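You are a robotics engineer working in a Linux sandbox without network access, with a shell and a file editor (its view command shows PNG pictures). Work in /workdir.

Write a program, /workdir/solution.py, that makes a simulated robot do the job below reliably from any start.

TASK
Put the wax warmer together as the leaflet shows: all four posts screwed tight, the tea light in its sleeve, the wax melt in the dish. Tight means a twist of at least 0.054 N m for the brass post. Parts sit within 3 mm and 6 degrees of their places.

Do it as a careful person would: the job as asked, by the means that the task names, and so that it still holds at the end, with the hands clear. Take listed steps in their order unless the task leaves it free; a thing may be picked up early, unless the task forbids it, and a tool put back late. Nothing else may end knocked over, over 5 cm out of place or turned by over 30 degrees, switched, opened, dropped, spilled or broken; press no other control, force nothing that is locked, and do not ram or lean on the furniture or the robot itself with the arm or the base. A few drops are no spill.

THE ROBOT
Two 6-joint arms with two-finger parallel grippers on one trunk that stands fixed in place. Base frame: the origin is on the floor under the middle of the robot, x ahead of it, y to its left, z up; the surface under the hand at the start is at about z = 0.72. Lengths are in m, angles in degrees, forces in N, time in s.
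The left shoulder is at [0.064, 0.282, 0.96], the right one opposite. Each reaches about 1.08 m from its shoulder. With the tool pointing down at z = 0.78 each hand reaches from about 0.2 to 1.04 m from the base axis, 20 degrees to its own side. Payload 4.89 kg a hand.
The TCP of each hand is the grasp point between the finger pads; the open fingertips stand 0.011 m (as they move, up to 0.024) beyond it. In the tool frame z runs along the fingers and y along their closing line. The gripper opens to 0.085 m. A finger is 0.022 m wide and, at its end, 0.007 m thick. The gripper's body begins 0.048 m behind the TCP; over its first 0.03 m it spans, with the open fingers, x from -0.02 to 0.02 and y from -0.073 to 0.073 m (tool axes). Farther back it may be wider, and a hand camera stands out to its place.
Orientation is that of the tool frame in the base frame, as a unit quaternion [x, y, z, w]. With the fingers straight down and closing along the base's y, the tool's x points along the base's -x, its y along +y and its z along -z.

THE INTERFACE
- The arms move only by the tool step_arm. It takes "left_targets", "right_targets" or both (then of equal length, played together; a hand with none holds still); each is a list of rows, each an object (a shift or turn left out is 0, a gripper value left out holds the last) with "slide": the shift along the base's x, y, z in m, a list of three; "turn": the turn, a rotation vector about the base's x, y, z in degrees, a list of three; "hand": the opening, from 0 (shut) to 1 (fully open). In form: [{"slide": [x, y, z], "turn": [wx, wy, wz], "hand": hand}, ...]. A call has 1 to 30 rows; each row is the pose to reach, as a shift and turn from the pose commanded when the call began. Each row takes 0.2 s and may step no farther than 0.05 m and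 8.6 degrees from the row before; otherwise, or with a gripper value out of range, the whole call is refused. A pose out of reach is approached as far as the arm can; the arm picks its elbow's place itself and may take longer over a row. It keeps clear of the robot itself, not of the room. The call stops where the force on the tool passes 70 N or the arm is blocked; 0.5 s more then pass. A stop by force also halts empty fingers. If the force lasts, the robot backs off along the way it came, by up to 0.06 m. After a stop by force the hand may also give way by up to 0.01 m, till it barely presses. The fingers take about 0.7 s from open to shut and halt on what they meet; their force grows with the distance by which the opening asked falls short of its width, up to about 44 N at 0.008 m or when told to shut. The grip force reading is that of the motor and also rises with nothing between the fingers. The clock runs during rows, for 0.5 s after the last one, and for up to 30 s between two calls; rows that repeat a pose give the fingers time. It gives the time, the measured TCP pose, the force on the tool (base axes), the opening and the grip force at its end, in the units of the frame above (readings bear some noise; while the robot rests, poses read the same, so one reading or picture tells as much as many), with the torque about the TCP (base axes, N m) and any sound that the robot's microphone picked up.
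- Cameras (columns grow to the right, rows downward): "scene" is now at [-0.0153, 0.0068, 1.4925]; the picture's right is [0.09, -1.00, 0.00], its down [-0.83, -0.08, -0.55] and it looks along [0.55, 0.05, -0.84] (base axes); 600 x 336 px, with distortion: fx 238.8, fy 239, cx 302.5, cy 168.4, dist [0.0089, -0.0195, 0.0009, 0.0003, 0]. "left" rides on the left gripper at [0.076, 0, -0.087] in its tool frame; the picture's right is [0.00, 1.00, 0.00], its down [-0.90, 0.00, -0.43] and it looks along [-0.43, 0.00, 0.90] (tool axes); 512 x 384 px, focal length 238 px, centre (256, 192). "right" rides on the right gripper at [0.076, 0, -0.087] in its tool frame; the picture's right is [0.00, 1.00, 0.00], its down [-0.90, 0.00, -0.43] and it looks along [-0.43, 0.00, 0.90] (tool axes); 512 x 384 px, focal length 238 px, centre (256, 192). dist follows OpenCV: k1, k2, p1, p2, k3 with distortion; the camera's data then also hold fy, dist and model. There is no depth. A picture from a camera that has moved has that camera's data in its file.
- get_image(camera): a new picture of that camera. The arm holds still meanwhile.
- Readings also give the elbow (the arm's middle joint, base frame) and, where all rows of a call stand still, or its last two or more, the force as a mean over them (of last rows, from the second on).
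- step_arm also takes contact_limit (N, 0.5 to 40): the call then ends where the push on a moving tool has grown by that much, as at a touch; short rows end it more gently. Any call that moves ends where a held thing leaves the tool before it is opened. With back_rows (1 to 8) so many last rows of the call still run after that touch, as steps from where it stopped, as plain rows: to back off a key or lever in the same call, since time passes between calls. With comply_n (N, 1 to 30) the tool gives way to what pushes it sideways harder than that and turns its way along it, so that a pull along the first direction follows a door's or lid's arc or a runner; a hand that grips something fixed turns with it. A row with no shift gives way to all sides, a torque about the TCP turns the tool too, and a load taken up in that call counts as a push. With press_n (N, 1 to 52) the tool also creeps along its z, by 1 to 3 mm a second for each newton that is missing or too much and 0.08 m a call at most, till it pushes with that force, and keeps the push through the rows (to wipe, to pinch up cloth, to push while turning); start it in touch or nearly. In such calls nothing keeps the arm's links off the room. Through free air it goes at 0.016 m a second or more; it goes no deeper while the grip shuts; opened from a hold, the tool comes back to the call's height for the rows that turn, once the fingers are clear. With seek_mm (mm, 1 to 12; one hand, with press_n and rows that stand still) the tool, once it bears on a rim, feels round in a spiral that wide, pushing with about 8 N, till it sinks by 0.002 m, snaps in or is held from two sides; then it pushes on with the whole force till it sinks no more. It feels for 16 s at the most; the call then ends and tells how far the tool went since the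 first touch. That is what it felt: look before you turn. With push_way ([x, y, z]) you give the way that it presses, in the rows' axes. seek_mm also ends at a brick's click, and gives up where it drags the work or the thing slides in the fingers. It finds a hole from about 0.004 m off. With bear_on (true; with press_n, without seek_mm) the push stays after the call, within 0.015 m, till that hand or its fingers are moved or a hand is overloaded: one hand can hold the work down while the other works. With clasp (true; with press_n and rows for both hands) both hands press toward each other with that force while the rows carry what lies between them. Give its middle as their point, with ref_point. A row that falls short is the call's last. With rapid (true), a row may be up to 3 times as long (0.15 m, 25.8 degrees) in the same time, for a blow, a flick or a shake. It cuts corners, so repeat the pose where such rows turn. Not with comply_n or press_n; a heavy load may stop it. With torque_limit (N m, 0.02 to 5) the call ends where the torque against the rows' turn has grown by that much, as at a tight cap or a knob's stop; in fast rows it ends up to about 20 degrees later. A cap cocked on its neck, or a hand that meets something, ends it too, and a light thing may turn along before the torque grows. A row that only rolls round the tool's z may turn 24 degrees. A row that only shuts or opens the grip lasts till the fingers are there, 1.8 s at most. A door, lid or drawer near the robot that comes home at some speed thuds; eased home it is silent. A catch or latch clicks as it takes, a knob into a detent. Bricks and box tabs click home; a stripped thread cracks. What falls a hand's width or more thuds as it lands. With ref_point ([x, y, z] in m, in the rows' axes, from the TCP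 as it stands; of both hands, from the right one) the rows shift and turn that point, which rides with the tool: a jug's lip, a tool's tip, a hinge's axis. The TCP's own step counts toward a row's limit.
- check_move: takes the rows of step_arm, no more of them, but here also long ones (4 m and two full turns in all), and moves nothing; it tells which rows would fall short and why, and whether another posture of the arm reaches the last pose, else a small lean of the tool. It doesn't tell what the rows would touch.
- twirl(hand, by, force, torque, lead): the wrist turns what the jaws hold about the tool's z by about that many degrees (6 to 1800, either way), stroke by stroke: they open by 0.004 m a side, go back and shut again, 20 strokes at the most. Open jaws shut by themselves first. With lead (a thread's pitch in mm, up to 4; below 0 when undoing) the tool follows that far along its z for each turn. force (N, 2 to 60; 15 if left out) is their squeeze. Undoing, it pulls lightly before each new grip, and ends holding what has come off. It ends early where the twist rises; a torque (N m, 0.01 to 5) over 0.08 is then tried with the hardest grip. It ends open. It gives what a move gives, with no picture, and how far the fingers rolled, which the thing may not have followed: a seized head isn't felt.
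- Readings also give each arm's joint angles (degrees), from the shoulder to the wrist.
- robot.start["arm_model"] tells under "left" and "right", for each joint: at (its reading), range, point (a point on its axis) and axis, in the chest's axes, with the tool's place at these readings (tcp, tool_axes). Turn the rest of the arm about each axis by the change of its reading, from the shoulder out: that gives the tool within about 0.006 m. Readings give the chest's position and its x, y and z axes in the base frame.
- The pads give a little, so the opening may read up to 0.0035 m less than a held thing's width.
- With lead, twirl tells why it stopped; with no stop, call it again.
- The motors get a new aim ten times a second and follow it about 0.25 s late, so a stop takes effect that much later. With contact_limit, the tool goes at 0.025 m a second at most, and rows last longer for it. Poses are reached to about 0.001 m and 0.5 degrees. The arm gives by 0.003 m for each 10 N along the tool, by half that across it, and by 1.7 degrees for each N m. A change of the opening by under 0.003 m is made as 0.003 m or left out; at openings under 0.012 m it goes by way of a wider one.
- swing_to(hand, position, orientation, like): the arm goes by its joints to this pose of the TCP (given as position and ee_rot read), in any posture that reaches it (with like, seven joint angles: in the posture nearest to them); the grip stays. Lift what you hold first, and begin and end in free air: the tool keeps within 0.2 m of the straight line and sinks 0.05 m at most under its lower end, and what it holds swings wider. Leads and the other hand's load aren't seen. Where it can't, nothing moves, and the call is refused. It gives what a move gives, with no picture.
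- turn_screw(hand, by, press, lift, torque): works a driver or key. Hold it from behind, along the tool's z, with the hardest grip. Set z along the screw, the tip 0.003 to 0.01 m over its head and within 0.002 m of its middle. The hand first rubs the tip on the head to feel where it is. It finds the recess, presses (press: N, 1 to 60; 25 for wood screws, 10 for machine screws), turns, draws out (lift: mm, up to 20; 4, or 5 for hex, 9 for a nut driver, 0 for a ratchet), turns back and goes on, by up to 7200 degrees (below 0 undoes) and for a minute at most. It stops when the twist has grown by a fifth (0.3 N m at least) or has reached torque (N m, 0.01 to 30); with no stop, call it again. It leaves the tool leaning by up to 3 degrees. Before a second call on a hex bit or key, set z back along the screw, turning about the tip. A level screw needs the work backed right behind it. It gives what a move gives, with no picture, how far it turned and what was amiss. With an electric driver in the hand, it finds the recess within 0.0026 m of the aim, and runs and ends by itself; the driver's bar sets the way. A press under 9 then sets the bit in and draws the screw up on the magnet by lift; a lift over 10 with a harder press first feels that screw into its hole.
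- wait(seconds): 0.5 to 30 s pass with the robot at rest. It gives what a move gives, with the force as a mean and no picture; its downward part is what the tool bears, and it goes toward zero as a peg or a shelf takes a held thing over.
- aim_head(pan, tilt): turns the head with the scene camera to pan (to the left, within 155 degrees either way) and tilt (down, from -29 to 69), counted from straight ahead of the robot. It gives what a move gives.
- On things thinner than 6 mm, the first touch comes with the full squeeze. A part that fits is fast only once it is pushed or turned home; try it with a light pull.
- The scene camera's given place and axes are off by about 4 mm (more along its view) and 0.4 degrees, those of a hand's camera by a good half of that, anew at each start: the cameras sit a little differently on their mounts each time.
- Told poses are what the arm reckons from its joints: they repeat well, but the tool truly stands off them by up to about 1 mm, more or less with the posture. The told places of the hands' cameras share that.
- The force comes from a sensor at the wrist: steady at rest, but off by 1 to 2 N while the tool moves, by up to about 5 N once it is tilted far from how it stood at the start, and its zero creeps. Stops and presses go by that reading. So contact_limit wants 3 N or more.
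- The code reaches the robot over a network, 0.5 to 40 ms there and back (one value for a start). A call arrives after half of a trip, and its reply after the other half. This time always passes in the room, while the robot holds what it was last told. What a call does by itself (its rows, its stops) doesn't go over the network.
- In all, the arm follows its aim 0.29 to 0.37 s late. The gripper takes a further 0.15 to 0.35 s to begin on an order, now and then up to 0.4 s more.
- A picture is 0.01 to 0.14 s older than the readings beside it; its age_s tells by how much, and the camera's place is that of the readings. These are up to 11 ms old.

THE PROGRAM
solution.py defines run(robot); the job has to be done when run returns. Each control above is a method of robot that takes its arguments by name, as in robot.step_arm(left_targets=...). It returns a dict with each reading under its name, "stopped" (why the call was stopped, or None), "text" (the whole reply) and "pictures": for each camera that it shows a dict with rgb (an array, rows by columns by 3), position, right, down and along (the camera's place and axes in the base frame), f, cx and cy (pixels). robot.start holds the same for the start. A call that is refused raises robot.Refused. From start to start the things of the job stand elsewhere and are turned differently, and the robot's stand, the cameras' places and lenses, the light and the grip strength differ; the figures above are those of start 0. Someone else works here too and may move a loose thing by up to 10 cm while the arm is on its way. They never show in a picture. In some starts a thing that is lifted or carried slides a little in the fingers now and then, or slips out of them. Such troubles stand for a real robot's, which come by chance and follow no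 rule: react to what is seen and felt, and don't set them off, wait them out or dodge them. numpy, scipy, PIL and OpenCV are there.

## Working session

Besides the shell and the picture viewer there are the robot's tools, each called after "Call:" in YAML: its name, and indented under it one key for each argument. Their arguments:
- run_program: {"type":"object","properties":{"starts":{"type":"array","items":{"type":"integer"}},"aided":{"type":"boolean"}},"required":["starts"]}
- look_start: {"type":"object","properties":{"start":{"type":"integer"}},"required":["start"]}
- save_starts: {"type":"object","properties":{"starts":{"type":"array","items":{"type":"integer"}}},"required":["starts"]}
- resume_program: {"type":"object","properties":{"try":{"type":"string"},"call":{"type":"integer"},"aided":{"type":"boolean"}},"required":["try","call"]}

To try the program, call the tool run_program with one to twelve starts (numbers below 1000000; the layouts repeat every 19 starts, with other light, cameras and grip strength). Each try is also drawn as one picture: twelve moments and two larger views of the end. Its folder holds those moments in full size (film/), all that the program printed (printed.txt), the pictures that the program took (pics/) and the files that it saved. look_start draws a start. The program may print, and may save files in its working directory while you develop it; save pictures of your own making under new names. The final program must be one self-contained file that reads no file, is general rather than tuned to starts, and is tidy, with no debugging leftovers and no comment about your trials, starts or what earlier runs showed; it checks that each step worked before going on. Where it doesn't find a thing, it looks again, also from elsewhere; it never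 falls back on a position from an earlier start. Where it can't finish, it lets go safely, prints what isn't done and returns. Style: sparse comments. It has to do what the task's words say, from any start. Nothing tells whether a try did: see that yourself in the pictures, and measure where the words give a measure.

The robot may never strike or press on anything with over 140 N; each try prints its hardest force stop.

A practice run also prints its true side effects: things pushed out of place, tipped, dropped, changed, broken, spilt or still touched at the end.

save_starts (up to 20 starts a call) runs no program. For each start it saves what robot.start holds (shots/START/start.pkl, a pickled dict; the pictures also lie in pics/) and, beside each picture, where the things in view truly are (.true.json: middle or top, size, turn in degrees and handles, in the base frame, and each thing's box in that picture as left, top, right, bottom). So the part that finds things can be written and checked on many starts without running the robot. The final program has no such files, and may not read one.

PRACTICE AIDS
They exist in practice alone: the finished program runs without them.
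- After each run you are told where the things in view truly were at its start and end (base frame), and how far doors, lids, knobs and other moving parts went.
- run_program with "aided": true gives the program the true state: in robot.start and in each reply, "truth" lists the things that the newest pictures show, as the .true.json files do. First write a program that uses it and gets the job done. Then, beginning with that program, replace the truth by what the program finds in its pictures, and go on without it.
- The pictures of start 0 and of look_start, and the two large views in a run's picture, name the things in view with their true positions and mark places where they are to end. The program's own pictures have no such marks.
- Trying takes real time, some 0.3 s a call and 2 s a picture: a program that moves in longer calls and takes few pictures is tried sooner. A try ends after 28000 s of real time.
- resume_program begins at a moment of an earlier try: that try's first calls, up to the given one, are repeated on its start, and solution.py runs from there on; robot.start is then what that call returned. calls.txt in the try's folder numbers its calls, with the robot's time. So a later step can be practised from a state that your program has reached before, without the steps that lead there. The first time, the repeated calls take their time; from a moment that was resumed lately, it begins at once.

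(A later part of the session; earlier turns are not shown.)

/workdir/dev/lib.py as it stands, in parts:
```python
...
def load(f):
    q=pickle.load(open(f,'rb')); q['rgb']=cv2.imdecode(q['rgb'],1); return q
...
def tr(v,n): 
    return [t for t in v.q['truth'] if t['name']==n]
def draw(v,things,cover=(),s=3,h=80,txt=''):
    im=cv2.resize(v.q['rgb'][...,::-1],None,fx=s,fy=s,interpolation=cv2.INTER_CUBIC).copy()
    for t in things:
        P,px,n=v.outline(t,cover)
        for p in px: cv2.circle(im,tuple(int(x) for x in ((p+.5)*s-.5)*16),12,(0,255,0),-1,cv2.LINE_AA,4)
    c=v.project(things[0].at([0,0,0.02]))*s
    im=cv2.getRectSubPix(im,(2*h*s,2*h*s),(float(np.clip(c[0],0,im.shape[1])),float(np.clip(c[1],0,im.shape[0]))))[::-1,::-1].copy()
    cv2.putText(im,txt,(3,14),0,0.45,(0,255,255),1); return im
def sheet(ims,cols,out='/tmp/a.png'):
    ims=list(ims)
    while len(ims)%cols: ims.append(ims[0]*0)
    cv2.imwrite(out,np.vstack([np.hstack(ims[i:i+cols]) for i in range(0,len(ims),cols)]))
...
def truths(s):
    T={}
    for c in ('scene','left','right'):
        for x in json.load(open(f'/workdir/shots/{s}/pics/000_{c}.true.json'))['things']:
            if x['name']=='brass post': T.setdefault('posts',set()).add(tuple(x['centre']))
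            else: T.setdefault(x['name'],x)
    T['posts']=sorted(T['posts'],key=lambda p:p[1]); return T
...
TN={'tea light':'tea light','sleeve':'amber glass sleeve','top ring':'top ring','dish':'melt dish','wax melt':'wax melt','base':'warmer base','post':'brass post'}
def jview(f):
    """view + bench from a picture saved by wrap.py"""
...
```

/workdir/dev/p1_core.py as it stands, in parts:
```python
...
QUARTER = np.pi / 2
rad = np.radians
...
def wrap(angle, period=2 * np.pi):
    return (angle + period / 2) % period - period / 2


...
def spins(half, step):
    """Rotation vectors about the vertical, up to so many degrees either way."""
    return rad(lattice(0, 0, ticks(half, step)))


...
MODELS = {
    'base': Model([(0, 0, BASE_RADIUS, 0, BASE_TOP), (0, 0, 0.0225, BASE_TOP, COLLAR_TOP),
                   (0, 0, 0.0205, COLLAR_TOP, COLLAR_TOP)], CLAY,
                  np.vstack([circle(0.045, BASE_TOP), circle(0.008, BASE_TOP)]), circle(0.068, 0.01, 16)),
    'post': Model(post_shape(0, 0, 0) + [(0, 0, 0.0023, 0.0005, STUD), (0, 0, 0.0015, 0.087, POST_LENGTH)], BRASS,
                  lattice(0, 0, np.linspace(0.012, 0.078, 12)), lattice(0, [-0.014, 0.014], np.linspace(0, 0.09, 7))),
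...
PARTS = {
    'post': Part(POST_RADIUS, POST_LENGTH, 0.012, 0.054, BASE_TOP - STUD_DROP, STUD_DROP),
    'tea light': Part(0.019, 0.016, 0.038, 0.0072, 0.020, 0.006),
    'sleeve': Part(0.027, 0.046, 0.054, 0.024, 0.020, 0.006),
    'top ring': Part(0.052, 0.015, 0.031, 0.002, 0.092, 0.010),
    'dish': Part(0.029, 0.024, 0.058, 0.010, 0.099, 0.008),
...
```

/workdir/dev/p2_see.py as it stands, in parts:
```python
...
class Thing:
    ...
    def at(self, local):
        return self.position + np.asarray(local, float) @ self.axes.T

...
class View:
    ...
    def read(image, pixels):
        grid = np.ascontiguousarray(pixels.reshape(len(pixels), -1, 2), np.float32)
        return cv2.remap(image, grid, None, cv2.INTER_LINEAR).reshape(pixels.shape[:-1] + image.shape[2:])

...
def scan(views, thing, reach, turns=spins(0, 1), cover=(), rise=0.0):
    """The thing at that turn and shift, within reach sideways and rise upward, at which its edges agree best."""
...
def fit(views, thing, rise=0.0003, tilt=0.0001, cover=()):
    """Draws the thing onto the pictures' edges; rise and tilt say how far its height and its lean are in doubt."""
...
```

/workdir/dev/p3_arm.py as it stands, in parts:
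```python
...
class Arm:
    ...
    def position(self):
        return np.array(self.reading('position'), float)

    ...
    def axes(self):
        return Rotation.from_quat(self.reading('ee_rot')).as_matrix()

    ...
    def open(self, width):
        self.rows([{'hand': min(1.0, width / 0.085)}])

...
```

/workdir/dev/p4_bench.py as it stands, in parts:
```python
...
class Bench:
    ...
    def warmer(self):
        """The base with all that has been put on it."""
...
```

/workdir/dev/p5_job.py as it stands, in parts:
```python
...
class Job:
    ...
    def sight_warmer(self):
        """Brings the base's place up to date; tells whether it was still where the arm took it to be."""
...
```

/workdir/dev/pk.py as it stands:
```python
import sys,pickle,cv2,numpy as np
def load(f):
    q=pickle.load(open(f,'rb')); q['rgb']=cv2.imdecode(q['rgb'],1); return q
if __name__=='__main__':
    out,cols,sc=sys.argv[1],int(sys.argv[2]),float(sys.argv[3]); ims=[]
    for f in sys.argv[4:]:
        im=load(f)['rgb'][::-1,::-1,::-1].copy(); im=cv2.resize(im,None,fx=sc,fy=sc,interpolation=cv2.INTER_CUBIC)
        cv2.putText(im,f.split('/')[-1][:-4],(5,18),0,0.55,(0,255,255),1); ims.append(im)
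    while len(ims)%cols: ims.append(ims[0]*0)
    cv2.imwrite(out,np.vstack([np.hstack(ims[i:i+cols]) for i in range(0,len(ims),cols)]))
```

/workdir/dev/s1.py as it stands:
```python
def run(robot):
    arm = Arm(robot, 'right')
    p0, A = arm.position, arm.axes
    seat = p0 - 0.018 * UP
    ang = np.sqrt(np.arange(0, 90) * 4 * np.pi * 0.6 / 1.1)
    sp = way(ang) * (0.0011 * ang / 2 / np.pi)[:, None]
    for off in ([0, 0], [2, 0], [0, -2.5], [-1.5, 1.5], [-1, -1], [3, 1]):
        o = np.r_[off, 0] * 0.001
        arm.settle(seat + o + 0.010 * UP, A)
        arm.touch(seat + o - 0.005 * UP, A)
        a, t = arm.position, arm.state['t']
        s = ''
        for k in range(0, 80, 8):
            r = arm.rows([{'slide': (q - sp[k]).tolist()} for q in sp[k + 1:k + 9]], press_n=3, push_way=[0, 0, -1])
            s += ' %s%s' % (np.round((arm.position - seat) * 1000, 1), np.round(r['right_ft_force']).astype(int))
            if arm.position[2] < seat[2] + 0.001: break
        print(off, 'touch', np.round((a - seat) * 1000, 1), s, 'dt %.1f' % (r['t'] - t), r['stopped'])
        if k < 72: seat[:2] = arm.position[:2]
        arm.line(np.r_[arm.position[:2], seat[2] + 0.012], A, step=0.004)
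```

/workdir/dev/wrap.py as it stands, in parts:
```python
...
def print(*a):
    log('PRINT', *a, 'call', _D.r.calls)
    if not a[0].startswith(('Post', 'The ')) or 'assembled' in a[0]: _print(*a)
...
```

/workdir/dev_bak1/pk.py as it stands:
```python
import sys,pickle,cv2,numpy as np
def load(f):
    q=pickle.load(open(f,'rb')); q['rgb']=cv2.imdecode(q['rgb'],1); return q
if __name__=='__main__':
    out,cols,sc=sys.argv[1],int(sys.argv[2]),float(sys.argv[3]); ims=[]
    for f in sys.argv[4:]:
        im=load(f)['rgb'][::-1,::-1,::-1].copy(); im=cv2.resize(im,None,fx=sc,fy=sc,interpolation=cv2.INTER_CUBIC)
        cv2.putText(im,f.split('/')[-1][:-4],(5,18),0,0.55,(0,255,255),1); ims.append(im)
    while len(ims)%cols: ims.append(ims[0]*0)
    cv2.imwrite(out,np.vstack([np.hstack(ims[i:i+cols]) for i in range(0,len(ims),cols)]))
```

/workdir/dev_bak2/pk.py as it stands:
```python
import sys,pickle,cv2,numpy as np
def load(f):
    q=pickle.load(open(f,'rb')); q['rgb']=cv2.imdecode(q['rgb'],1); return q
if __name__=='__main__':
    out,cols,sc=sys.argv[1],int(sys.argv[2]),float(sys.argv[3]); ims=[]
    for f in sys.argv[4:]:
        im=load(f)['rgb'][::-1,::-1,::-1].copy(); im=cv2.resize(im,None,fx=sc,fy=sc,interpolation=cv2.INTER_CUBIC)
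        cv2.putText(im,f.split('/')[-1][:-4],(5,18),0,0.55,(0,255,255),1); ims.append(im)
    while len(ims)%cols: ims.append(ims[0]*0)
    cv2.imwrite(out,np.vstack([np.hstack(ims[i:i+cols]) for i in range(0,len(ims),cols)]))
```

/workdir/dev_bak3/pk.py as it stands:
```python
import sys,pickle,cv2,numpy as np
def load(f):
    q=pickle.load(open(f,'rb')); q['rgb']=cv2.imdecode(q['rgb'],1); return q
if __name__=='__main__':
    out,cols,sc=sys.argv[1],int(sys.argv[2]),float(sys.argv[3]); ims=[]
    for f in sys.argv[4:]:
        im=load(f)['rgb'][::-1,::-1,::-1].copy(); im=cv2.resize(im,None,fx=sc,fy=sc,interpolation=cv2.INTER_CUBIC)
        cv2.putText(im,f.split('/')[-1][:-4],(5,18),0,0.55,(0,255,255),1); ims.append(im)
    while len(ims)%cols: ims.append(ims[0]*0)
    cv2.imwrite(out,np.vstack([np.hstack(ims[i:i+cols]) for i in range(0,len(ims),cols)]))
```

View /tmp/a.png

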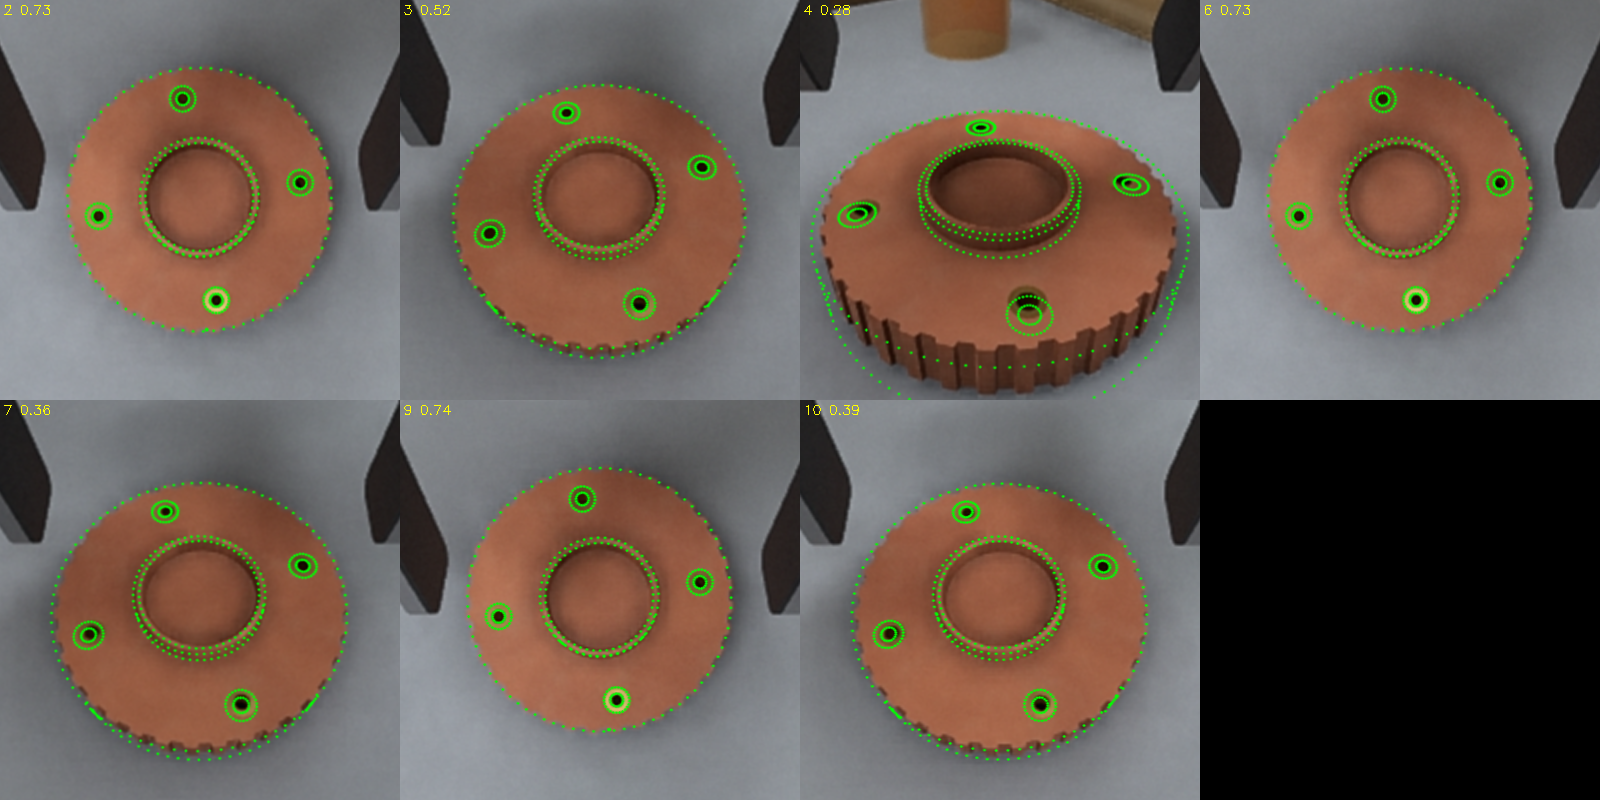

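```bash
cd /workdir; grep -h " calibrate (" runs/0[2-3]*/log.txt | awk '{$1="";print}' | sort -u | tr -d '()[],' | sed 's/array//' | awk '{print $2,$3,$4,$5}' | column -c 200; cat > /tmp/t.py <<'E'
exec(open('dev/lib.py').read())
import time
rng=np.random.default_rng(0)
for R in sorted(glob.glob('runs/030_*')):
    fs=sorted(glob.glob(R+'/*_calibrate.pkl'))[1:5 if '71' not in R else 4]
    out=[]
    for extra in (0,-0.007,0.007):
        o=[]
        for f in fs:
            v,b=jview(f); v.position=v.position+extra*v.axes[:,2]+(extra!=0)*rng.normal(size=3)*0.002
            t=tr(v,'warmer base')[0]; t0=time.time()
            s=scan([v],b.warmer(),0.018,rise=0.016)
            fo=fit([v],scan([v],s,0.003,spins(45,3)),rise=0.01)
            o.append('%.2f/%+.0f/%+.0f'%(fo.support,np.degrees(wrap(fo.yaw-rad(t['yaw']+45),QUARTER)),(fo.position[2]-0.72)*1000))
        out.append(' '.join(o))
    print(R[-2:],' | '.join(out),'%.1f'%(time.time()-t0))
E
python3 /tmp/t.py
```

```text
bash: column: command not found
Traceback (most recent call last):
  File "/tmp/t.py", line 12, in <module>
    s=scan([v],b.warmer(),0.018,rise=0.016)
  File "p2_see.py", line 194, in scan
  File "p2_see.py", line 194, in <genexpr>
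  File "p2_see.py", line 162, in agreement
  File "p2_see.py", line 86, in read
cv2.error: OpenCV(4.12.0) /io/opencv/modules/imgproc/src/imgwarp.cpp:1713: error: (-215:Assertion failed) dst.cols < SHRT_MAX && dst.rows < SHRT_MAX && src.cols < SHRT_MAX && src.rows < SHRT_MAX in function 'remap'
```

```bash
cd /workdir; sed -n 1,75p runs/030_start62/log.txt | cut -c1-200
```

```text
   3.8 TEXT taken
   3.8 pic 0 find_rack call 3
   3.8 find_rack (array([636.9, 209.1, 719.9]), 0.75, array([696.7,  -7.4, 719.9]), -2, 0.37) 
  17.5 pic 1 calibrate call 6
  17.5 survey wax melt 0.79 [-2.1 -2.4 -0. ] ; dish 0.62 [-3.1 -3.2 -0. ] ; top ring 0.80 [-3.6 -2.5  0.4] ; sleeve 0.40 [-0.7 -5.1 -0. ] ; tea light 0.63 [-1.7 -6.  -0. ]  
  21.8 pic 2 calibrate call 8
  27.3 pic 3 calibrate call 10
  33.7 pic 4 calibrate call 12
  39.2 pic 5 calibrate call 14
  39.2 survey wax melt 0.79 [-2.1 -2.4 -0. ] ; dish 0.63 [-0.4 -3.7 -0.1] ; top ring 0.80 [-3.6 -2.5  0.4] ; sleeve 0.34 [ 1.3 -5.3 -0. ] ; tea light 0.54 [ 0.5 -6.  -0. ]  
  42.6 pic 6 calibrate call 16
  48.0 pic 7 calibrate call 18
  54.2 pic 8 calibrate call 20
  61.7 pic 9 calibrate call 22
  61.7 calibrate (array([-0.6,  2.3, -2. ]), np.float64(0.7192)) cpu 16
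  61.7 best room 0.027 tool [-1.  5. -9.] heading 105 
  61.7 plan_grasp post at [-5.7 -5.7 75.8] pitch 30 w 0.028 room 0.027 
  66.8 pic 10 pick_sight_again call 24
  66.8 sight_again post s0.00 [640.3 142.3 723.2] tilt 0.0 err [ 0.3 -0.7 -0.3] true tilt 0 
  74.7 touch (False, array([0.7, 0.1, 0.2]), [-0.5, 1.5, 0.6], 0.028) 
  79.8 close (0.0119, 28.6) 
  81.7 pick post 
  81.7 best room 0.090 tool [ 0.  5. -9.] heading 84 
  84.4 pic 11 place_sight_warmer call 36
  84.4 sight base s0.56 [449.1  75.  719.1] tilt 0.0 err [ 0.1 -0.  -0.9] true tilt 0 yaw 1 cpu 5
  96.8 touch (False, array([0.6, 0.2, 0.3]), [0.0, 1.3, 1.1], 0.0119) 
 101.8 touch (True, array([ 0.8, -0.4, 23.4]), [0.7, 1.8, 2.4], 0.0119) 
 105.9 stir [-1.1  0.   0.2] [-1.8, 1.1, 1.7]
 113.6 touch (True, array([ 0.5, -0.8, 24. ]), [0.1, 1.4, -2.0], 0.0119) 
 117.6 stir [-0.4  0.3 -0.5] [0.2, 1.4, 0.4]
 125.2 touch (True, array([ 0.6, -0.5, 24. ]), [0.9, 1.2, -0.6], 0.0119) 
 129.2 stir [-0.8  0.5 -0.6] [-0.3, 2.2, 1.5]
 136.7 touch (True, array([ 0.2, -0.8, 24.1]), [0.4, 1.4, -2.0], 0.0119) 
 140.8 stir [-1.   0.  -0.6] [-0.1, 1.0, -0.3]
 148.1 touch (True, array([ 0.4, -0.4, 24.1]), [0.3, 1.3, -2.3], 0.0119) 
 152.2 stir [-0.5  0.3 -0.3] [0.5, 0.9, 0.3]
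 158.3 touch (True, array([ 0.5, -0.3, 24.9]), [0.3, 1.2, -1.4], 0.0119) 
 162.3 stir [-0.5  0.3 -1. ] [0.2, 0.7, 0.4]
 169.7 touch (True, array([ 0.2, -0.6, 24.5]), [0.6, 1.0, -1.1], 0.0119) 
 173.8 stir [ 0.   0.1 -0.5] [-0.2, 1.9, -1.3]
 181.0 touch (True, array([ 0.4, -0.3, 25.1]), [0.7, 1.4, -1.6], 0.0119) 
 185.1 stir [-0.7  0.6 -1.2] [0.1, 1.3, -0.5]
 192.5 touch (True, array([ 0.1, -0.2, 24.6]), [0.4, 1.2, -2.7], 0.0119) 
 196.6 stir [ 0.5  0.  -0.7] [1.0, 0.8, 0.5]
 203.9 touch (True, array([-0.5, -0.9, 24.8]), [0.6, 0.9, -1.1], 0.0119) 
 208.0 stir [ 0.4  0.8 -0.8] [0.6, 0.9, 0.6]
 209.5 PRINT Trouble: the post does not go in. call 100
 212.5 best room 0.057 tool [ 2.  4. -9.] heading 60 
 216.5 touch (True, array([ 0.6,  0.3, 42.5]), [1.2, 0.7, -1.7], 0.0119) 
 219.7 set_down () 
 223.2 pic 12 set_post_locate call 108
 223.2    truth moved warmer base [0.449, 0.075, 0.733] [0.407, -0.012, 0.733] 104.0 84.0 tilt 0
 223.2 survey wax melt 0.72 [ 0.1 -0.8 -0.8] ; dish 0.54 [ 0.1 -0.9 -0.8] ; top ring 0.85 [-0.3 -1.8 -0.3] ; sleeve 0.47 [ 0.9 -1.1 -0.8] ; tea light 0.58 [ 0.7 -0.7 -0.8]  
 229.1 pic 13 inspect_close_views call 110
 233.0 pic 14 inspect_close_views call 112
 236.9 pic 15 inspect_close_views call 114
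 236.9 pic 16 inspect_sight_warmer call 115
 236.9 sight base s0.75 [406.3 -12.5 719. ] tilt 0.0 err [-0.7 -0.5 -1. ] true tilt 0 yaw -0 
 236.9 make_out 3 views None 
 243.8 pic 17 set_post_locate call 117
 243.8 survey wax melt 0.72 [ 0.1 -0.8 -0.8] ; dish 0.71 [ 1.1 -0.7 -0.8] ; top ring 0.85 [-0.3 -1.8 -0.3] ; sleeve 0.38 [ 1.6 -1.  -0.8] ; tea light 0.55 [ 1.2 -0.2 -0.8]  
 247.5 pic 18 set_post_locate call 119
 247.5 survey wax melt 0.55 [-0.5 -1.2 -0.8] ; dish 0.58 [-0.5 -1.3 -0.8] ; top ring 0.93 [-0.5 -1.3 -0.4] ; sleeve 0.38 [ 1.6 -1.  -0.8] ; tea light 0.55 [ 1.2 -0.2 -0.8]  
 250.6 pic 19 set_post_locate call 121
 250.6 survey wax melt 0.84 [ 0.7 -1.2 -0.8] ; dish 0.68 [ 0.4 -1.2 -0.8] ; top ring 0.89 [ 0.5 -2.3 -0.3] ; sleeve 0.41 [ 1.4 -1.5 -0.8] ; tea light 0.57 [ 0.7 -1.5 -0.8]  
 254.3 pic 20 set_post_locate call 123
 254.3 survey wax melt 0.84 [ 0.7 -1.2 -0.8] ; dish 0.74 [ 0.6 -0.4 -0.8] ; top ring 0.89 [ 0.5 -2.3 -0.3] ; sleeve 0.33 [ 1.1  0.3 -0.8] ; tea light 0.57 [ 0.7 -1.5 -0.8]  
 261.7 pic 21 inspect_close_views call 125
 265.6 pic 22 inspect_close_views call 127
 269.6 pic 23 inspect_close_views call 129
 269.6 make_out 3 views None 
 277.4 pic 24 inspect_close_views call 132
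 281.3 pic 25 inspect_close_views call 134
 285.2 pic 26 inspect_close_views call 136
 285.2 make_out 3 views None 
```

```bash
cd /workdir; sed -n 33,62p runs/030_start62/calls.txt | cut -c1-250; ls runs/030_start62/film; cat runs/030_start62/printed.txt | head; python3 dev/pk.py /tmp/b.png 3 1 runs/030_start62/01[1-6]_*.pkl
```

```text
33 79.8 s step_arm
34 81.7 s step_arm
35 84.4 s step_arm
36 84.4 s get_image
37 90.9 s step_arm
38 92.2 s step_arm
39 93.5 s step_arm
40 94.8 s step_arm
41 96.8 s step_arm
42 98.1 s step_arm
43 99.4 s step_arm
44 100.7 s step_arm
45 101.8 s step_arm
46 105.9 s step_arm
47 107.4 s step_arm
48 108.7 s step_arm
49 110.0 s step_arm
50 111.2 s step_arm
51 113.6 s step_arm
52 117.6 s step_arm
53 119.1 s step_arm
54 120.4 s step_arm
55 121.7 s step_arm
56 123.0 s step_arm
57 125.2 s step_arm
58 129.2 s step_arm
59 130.7 s step_arm
60 132.0 s step_arm
61 133.3 s step_arm
62 134.6 s step_arm
00_0s.png
01_48s.png
02_84s.png
03_129s.png
04_185s.png
05_262s.png
06_368s.png
07_514s.png
08_710s.png
09_840s.png
10_985s.png
11_1112s.png
Trouble: the post does not go in.
Trouble: the post is not to be seen.
Trouble: the post is not to be seen.
Trouble: the post is not to be seen.
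Trouble: the post is not to be seen.
Trouble: the post is not to be seen.
Trouble: the post is not to be seen.
Trouble: the post is not to be seen.
Trouble: the post is not to be seen.
Trouble: the post is not to be seen.
```

View /tmp/b.png

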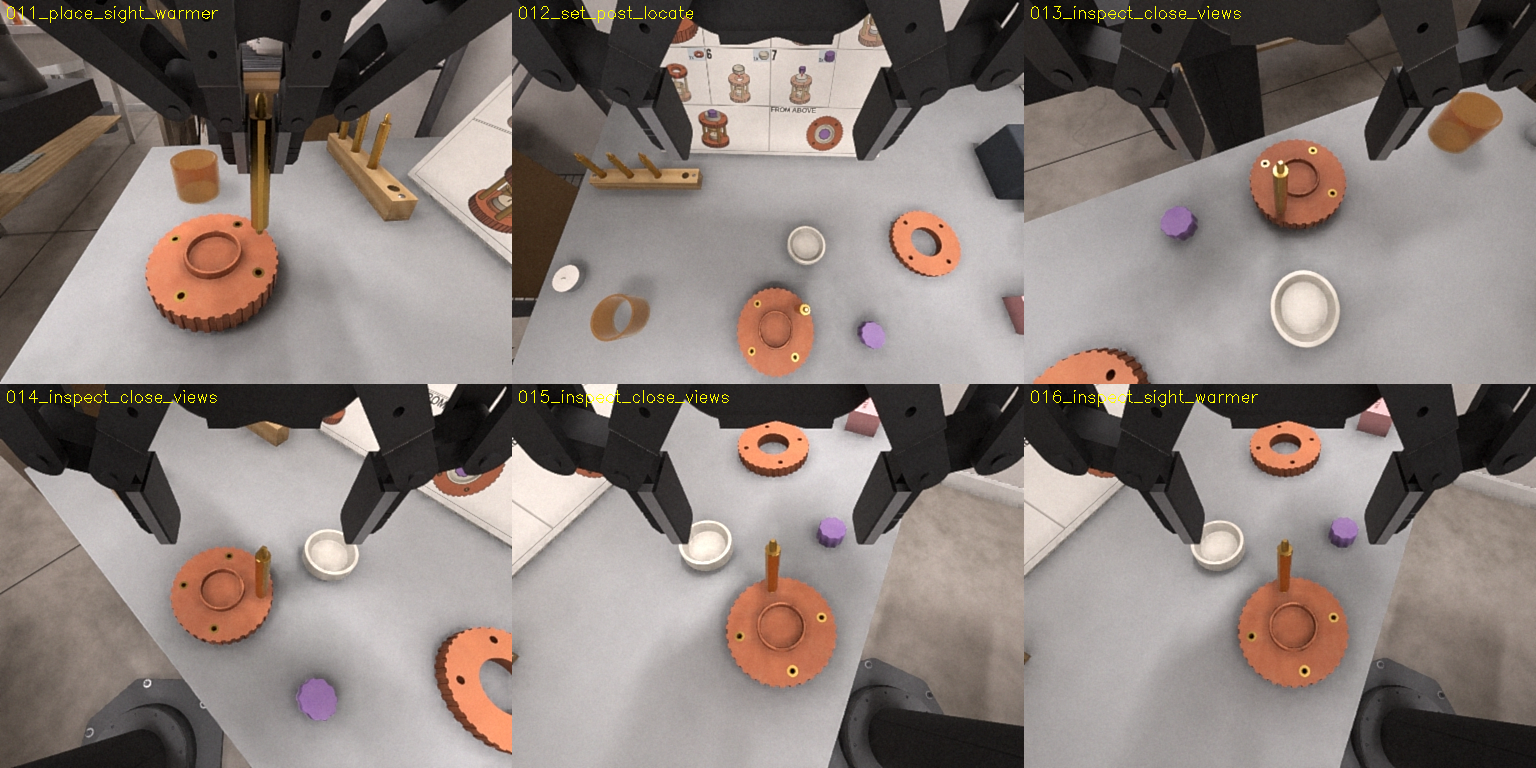

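View /workdir/runs/030_start62/film.png

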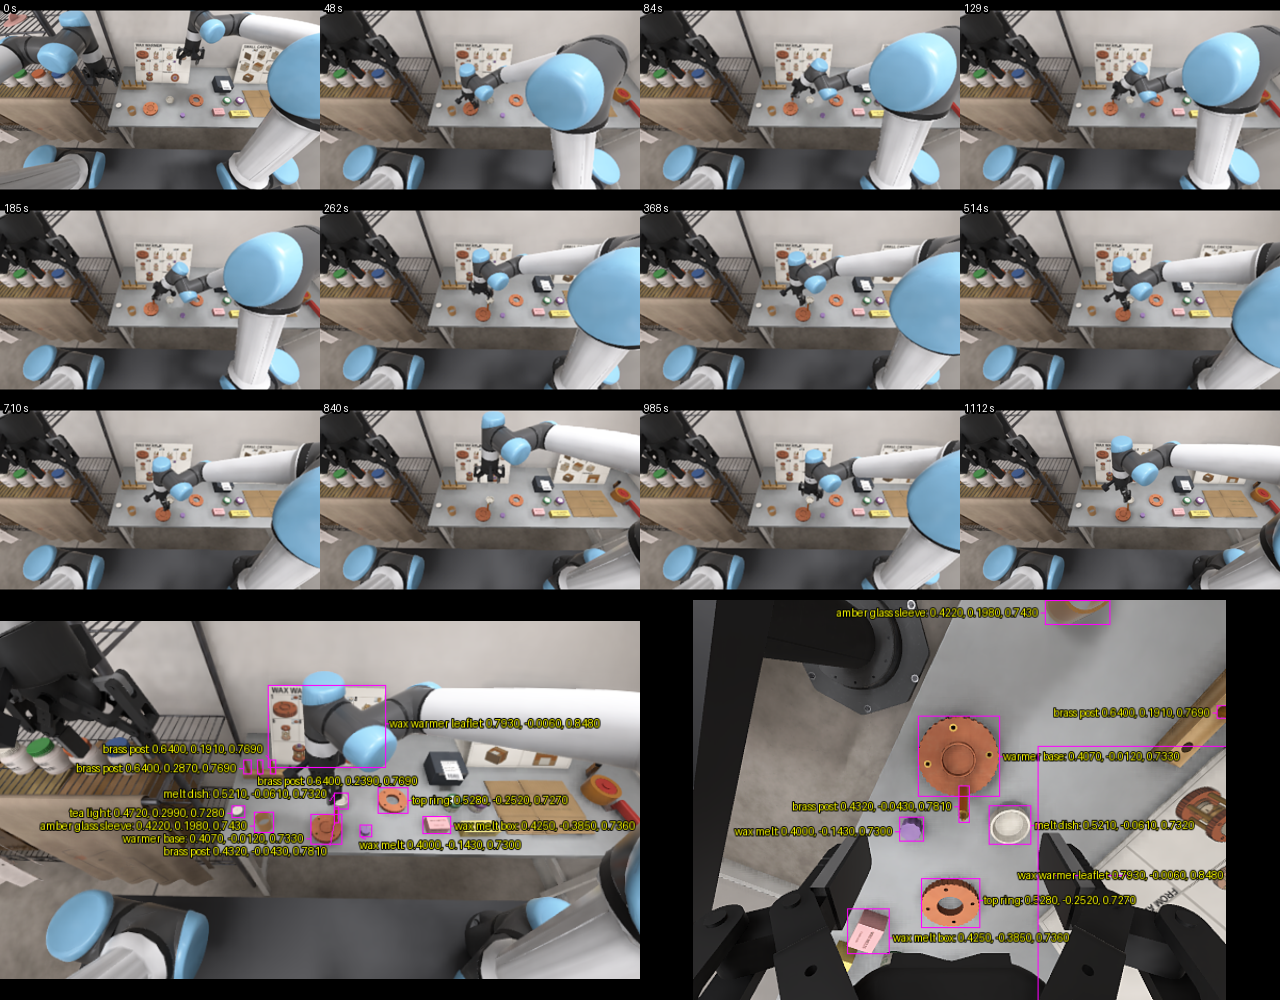

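```bash
cd /workdir; cat > /tmp/t.py <<'E'
exec(open('dev/lib.py').read())
n=0
for f in sorted(glob.glob('runs/0[2-3]*/*sight_warmer.pkl')):
    q=pickle.load(open(f,'rb')); j=q.get('job',{})
    if not j.get('holding') or not q['truth']: continue
    st=q['state']; A=Rotation.from_quat(st['right_ee_rot']).as_matrix(); name=j['holding']
    P=st['right_position']+A@j['held'][0]; X=A@j['held'][1]
    m=P+X[:,2]*PARTS[name].height/2
    c=[t for t in q['truth'] if t['name']==TN[name]]
    if not c: continue
    t=min(c,key=lambda t:np.linalg.norm(m-t['centre'])); d=(t['centre']-m)*1000; n+=1
    if np.linalg.norm(d)>2.5 or t.get('tilt',0)>3: print(f[5:30],name,np.round(d@A*1),'world',np.round(d),'tilt',t.get('tilt'),'w',st['right_gripper_width'],'F',st['right_finger_force'])
print(n)
E
python3 /tmp/t.py
```

```text
020_start7/016_place_sigh post [-0. -1. -0.] world [ 1. -0.  0.] tilt 60 w 0.0121 F 26.9
022_start53/035_place_sig top ring [-1.  0.  3.] world [ 0. -1. -3.] tilt 0 w 0.0307 F 22.6
022_start59/013_place_sig post [ 4. -1. 21.] world [  7.  -1. -20.] tilt 11 w 0.0119 F 32.6
030_start64/039_place_sig top ring [-0. -1.  4.] world [ 1.  0. -4.] tilt 0 w 0.0308 F 26.7
223
```

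```bash
cd /workdir; cat > /tmp/t.py <<'E'
exec(open('dev/lib.py').read())
ims=[]
for f in ('runs/030_start62/011_place_sight_warmer.pkl',glob.glob('runs/022_start59/013_*.pkl')[0],'runs/030_start65/'+sorted(os.path.basename(x) for x in glob.glob('runs/030_start65/*place_sight_warmer.pkl'))[0]):
    v,b=jview(f); q=v.q; j=q['job']; st=q['state']; A=Rotation.from_quat(st['right_ee_rot']).as_matrix()
    T=Thing(MODELS['post'],st['right_position']+A@j['held'][0],A@j['held'][1])
    print(T.at([0,0,0.0455]),[ (t['centre'],t.get('tilt')) for t in tr(v,'brass post')], st['right_ft_force'])
    v.clear[:]=1
    T2=replace(T,position=T.position)
    im=draw(v,[T2],s=3,h=110); ims.append(im)
sheet(ims,3)
E
python3 /tmp/t.py; grep -n -A14 "pic 12 " runs/022_start59/log.txt | cut -c1-180
```

```text
[0.48 0.06 0.82] [([0.64, 0.287, 0.769], 0), ([0.64, 0.239, 0.769], 0), ([0.64, 0.191, 0.769], 0), ([0.484, 0.06, 0.821], 0)] [0.6, 1.4, 0.6]
[0.52 0.04 0.81] [([0.64, 0.287, 0.769], 0), ([0.523, 0.041, 0.79], 11), ([0.504, -0.037, 0.778], 0), ([0.547, -0.001, 0.778], 0)] [1.4, 0.3, 0.1]
[ 0.56 -0.17  0.82] [([0.69, 0.337, 0.769], 0), ([0.69, 0.289, 0.769], 0), ([0.69, 0.241, 0.769], 0), ([0.559, -0.166, 0.821], 0)] [-2.0, 1.8, -2.3]
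79: 272.5 pic 12 pick_sight_again call 142
80- 272.5 sight_again post s0.00 [639.7 238.5 722.8] tilt 0.0 err [-0.3 -0.5 -0.7] true tilt 0 
81- 280.4 touch (False, array([0.1, 0.4, 0.4]), [-0.6, 0.2, -0.8], 0.0269) 
82- 285.7 close (0.0119, 32.7) 
83- 287.5 pick post 
84- 287.5 best room 0.030 tool [ 5. -0. -9.] heading 0 
85- 291.4 pic 13 place_sight_warmer call 154
86- 291.4 sight base s0.69 [507.3   2.7 719.2] tilt 0.0 err [ 0.3 -0.3 -0.8] true tilt 0 yaw 0 
87- 298.3 touch (True, array([-0.5,  0.8,  2.3]), [1.3, -0.3, 1.2], 0.0119) 
88- 304.0 touch (True, array([ 0.5, -0.9, 17.8]), [1.0, 0.9, 1.0], 0.0119) 
89- 308.1 stir [-0.1  0.  -0.2] [1.8, -0.1, 1.2]
90- 315.4 touch (True, array([-0. , -0.1, 17.3]), [1.2, -0.3, 1.5], 0.0119) 
91- 319.5 stir [-0.6  0.1 -0.2] [1.4, 0.0, 1.4]
92- 327.0 touch (True, array([ 0.3,  0.2, 17. ]), [1.6, 0.7, 1.3], 0.0119) 
93- 331.1 stir [-0.1 -0.2 -0.3] [0.5, -0.7, 1.8]
```

View /tmp/a.png

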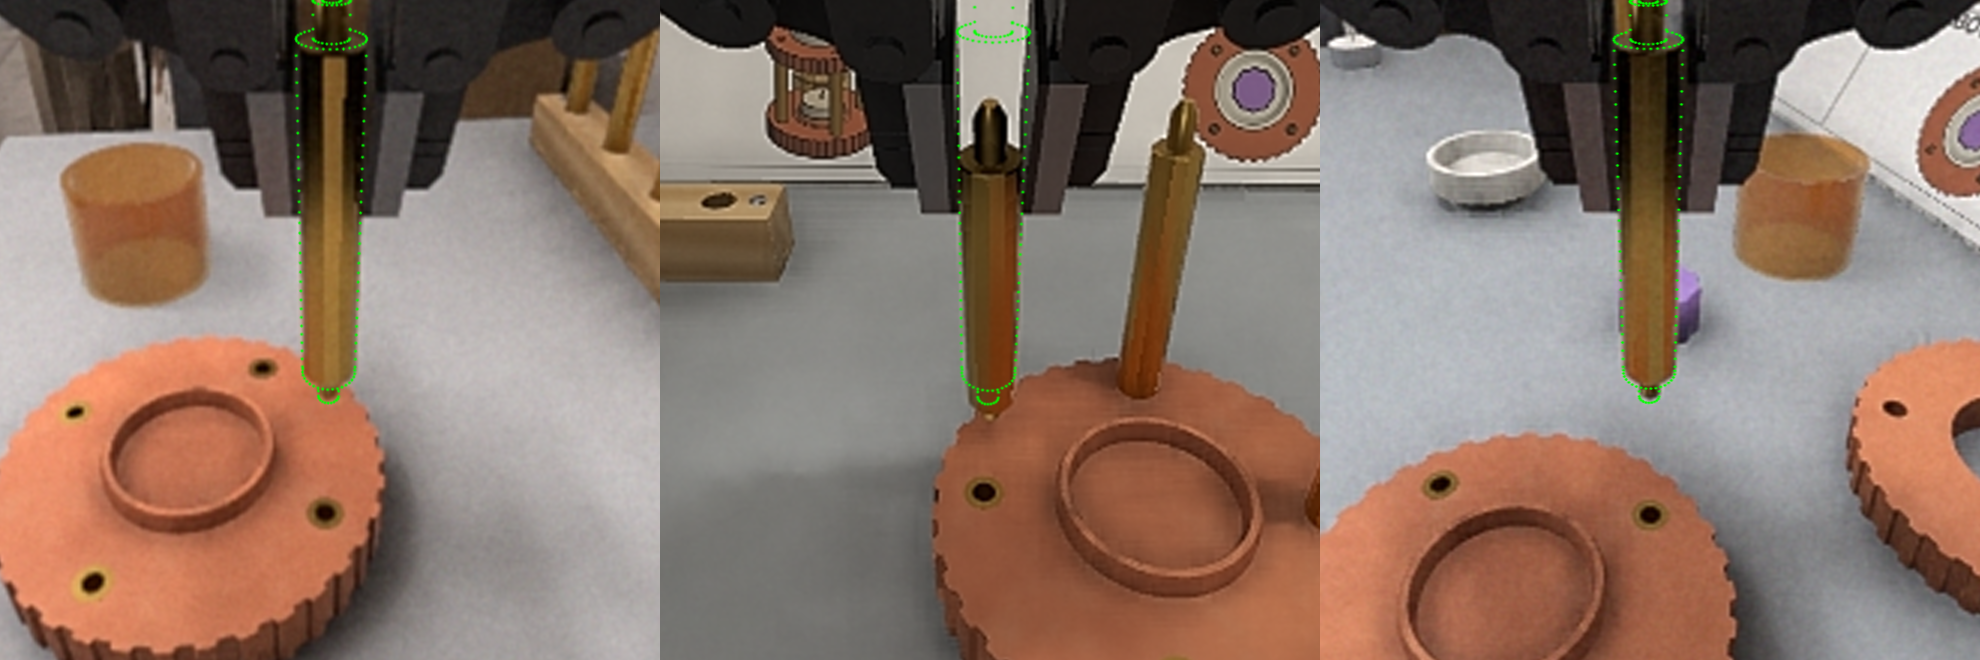

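```bash
cd /workdir; sed -n 8,60p runs/030_start63/log.txt | grep -v survey | cut -c1-200; tail -22 runs/030_start63/log.txt | grep -v survey | cut -c1-200; ls runs/030_start63/*.pkl | sed -n 8,20p
```

```text
  35.7 pic 4 calibrate call 12
  43.2 pic 5 calibrate call 14
  43.2 calibrate (array([ 0.4, -3.1, -1. ]), np.float64(0.7186)) cpu 9
  43.2 best room 0.027 tool [-1.  5. -9.] heading 100 
  43.2 plan_grasp post at [-5.7 -5.7 75.8] pitch 30 w 0.028 room 0.027 
  48.3 pic 6 pick_sight_again call 16
  48.3 sight_again post s0.00 [640.6 192.4 722.6] tilt 0.0 err [ 0.6 -0.6 -0.9] true tilt 0 
  56.4 touch (False, array([-0.7, -0.5, -1. ]), [1.6, 0.7, 0.3], 0.0281) 
  61.8 close (0.0118, 31.8) 
  63.6 pick post 
  63.6 best room 0.075 tool [ 1.  5. -9.] heading 79 
  63.6 STOP stopped in row 5 (right hand): the held thing left the tool; the commanded pose is now the measured one call 27
  65.1 PRINT Trouble: stopped in row 5 (right hand): the held thing left the tool; the commanded pose is now the measured one. call 27
  74.6 pic 7 set_post_locate call 33
  80.5 pic 8 inspect_close_views call 35
  84.5 pic 9 inspect_close_views call 37
  88.4 pic 10 inspect_close_views call 39
  88.4 make_out 3 views post s0.53 [695.5 182.3 724.4] tilt 90.0 err [ 0.6 -1.2 -1.6] true tilt 90 
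  95.9 pic 11 inspect_close_views call 41
  99.1 pic 12 inspect_close_views call 43
 103.0 pic 13 inspect_close_views call 45
 103.0 make_out 3 views post s0.57 [695.4 183.  725.2] tilt 90.0 err [ 0.4 -0.5 -0.8] true tilt 90 
 103.0 best room -0.016 tool [ 1.  3. -9.] heading 92 
 103.0 best room -0.014 tool [ 1.  3. -9.] heading 92 
 103.0 plan_grasp post at [15.2 14.4 67.5] pitch -70 w 0.021 room -0.014 
 103.0 make_room False 
 103.0 best room -0.016 tool [ 1.  3. -9.] heading 92 
 103.0 best room -0.014 tool [ 1.  3. -9.] heading 92 
 103.0 plan_grasp post at [15.2 14.4 67.5] pitch -70 w 0.021 room -0.014 
 112.2 pic 14 pick_sight_again call 47
 112.2 sight_again post s0.57 [695.4 183.  725.2] tilt 90.0 err [ 0.4 -0.5 -0.8] true tilt 90 
 119.1 touch (True, array([ 0.7, -0.1, 21.3]), [0.9, 0.7, 0.8], 0.0207) 
 119.1 PRINT Trouble: the fingers met something on their way round the post. call 52
 128.3 pic 15 set_post_locate call 57
 133.3 pic 16 inspect_close_views call 59
 136.5 pic 17 inspect_close_views call 61
 140.4 pic 18 inspect_close_views call 63
 140.4 make_out 3 views post s0.59 [695.2 183.2 724.8] tilt 90.0 err [ 0.3 -0.3 -1.2] true tilt 90 
 140.4 best room -0.016 tool [ 1.  3. -9.] heading 92 
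 140.4 best room -0.014 tool [ 1.  3. -9.] heading 92 
 140.4 plan_grasp post at [15.4 14.6 67.5] pitch -70 w 0.021 room -0.014 
 140.4 make_room False 
 140.4 best room -0.016 tool [ 1.  3. -9.] heading 92 
 140.4 best room -0.014 tool [ 1.  3. -9.] heading 92 
 140.4 plan_grasp post at [15.4 14.6 67.5] pitch -70 w 0.021 room -0.014 
 150.0 pic 19 pick_sight_again call 66
 150.0 sight_again post s0.59 [695.2 183.2 724.8] tilt 90.0 err [ 0.3 -0.3 -1.2] true tilt 90 
 157.6 touch (True, array([ 0.3,  0.2, 11.4]), [0.7, 0.9, 0.5], 0.0215) 
 157.6 PRINT Trouble: the fingers met something on their way round the post. call 71
 167.0 pic 20 set_post_locate call 76
 388.3 touch (False, array([-0.2,  0.1,  0.3]), [0.4, 0.1, 0.4], 0.0207) 
 393.6 close (0.0, 22.4) 
 393.6 PRINT Trouble: the fingers did not close on the post. call 187
 403.3 pic 50 set_post_locate call 192
 408.2 pic 51 inspect_close_views call 194
 411.3 pic 52 inspect_close_views call 196
 415.3 pic 53 inspect_close_views call 198
 415.3 make_out 3 views post s0.41 [702.5 183.  720. ] tilt 74.1 err [-0.2  1.3  6.5] true tilt 90 
 415.3 best room -0.015 tool [  1.   2. -10.] heading 90 
 415.3 best room -0.012 tool [  1.   2. -10.] heading 90 
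 415.3 plan_grasp post at [ 9.8  9.8 83. ] pitch -60 w 0.021 room -0.012 
 415.3 make_room False 
 415.3 best room -0.015 tool [  1.   2. -10.] heading 90 
 415.3 best room -0.012 tool [  1.   2. -10.] heading 90 
 415.3 plan_grasp post at [ 9.8  9.8 83. ] pitch -60 w 0.021 room -0.012 
 424.4 pic 54 pick_sight_again call 200
 424.4 sight_again post s0.41 [702.5 183.  720. ] tilt 74.1 err [-0.2  1.3  6.5] true tilt 90 
 432.1 touch (True, array([0.5, 0.2, 2.3]), [-0.4, 0.5, 0.2], 0.0207) 
 437.4 close (0.0, 25.7) 
 437.4 PRINT Trouble: the fingers did not close on the post. call 209
 437.4 PRINT Gave up (too many tries). Not done: 4 of the posts, tea light, sleeve, top ring, dish, wax melt. call 209
runs/030_start63/007_set_post_locate.pkl
runs/030_start63/008_inspect_close_views.pkl
runs/030_start63/009_inspect_close_views.pkl
runs/030_start63/010_inspect_close_views.pkl
runs/030_start63/011_inspect_close_views.pkl
runs/030_start63/012_inspect_close_views.pkl
runs/030_start63/013_inspect_close_views.pkl
runs/030_start63/014_pick_sight_again.pkl
runs/030_start63/015_set_post_locate.pkl
runs/030_start63/016_inspect_close_views.pkl
runs/030_start63/017_inspect_close_views.pkl
runs/030_start63/018_inspect_close_views.pkl
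runs/030_start63/019_pick_sight_again.pkl
```

```bash
cd /workdir; python3 dev/pk.py /tmp/b.png 3 1.1 runs/030_start63/00[78]_*.pkl runs/030_start63/01[1234]_*.pkl; ls runs/030_start63/film; python3 - <<'E'
exec(open('/workdir/dev/lib.py').read())
v,b=jview(glob.glob('/workdir/runs/030_start63/014*.pkl')[0])
print(b.leaflet.position,np.degrees(b.leaflet.yaw),b.rack.position)
for t in v.q['truth']:
    if 'leaflet' in t['name'] or 'post' in t['name']: print(t)
E
```

```text
00_0s.png
01_29s.png
02_54s.png
03_71s.png
04_103s.png
05_128s.png
06_167s.png
07_199s.png
08_257s.png
09_303s.png
10_380s.png
11_442s.png
[0.7  0.08 0.72] -1.0 [0.64 0.26 0.72]
{'name': 'brass post', 'centre': [0.64, 0.337, 0.769], 'size': [0.012, 0.012, 0.091], 'yaw': -90.0, 'tilt': 0, 'foot_top_z': [0.724, 0.815]}
{'name': 'brass post', 'centre': [0.64, 0.289, 0.769], 'size': [0.012, 0.012, 0.091], 'yaw': -90.0, 'tilt': 0, 'foot_top_z': [0.724, 0.815]}
{'name': 'brass post', 'centre': [0.64, 0.241, 0.769], 'size': [0.012, 0.012, 0.091], 'yaw': -90.0, 'tilt': 0, 'foot_top_z': [0.724, 0.815]}
{'name': 'brass post', 'centre': [0.695, 0.138, 0.726], 'size': [0.012, 0.012, 0.091], 'yaw': -179.0, 'tilt': 90, 'foot_top_z': [0.72, 0.732]}
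{'name': 'wax warmer leaflet', 'centre': [0.797, 0.08, 0.848], 'size': [0.42, 0.188, 0.257], 'yaw': -89.0, 'tilt': 0, 'foot_top_z': [0.72, 0.977]}
```

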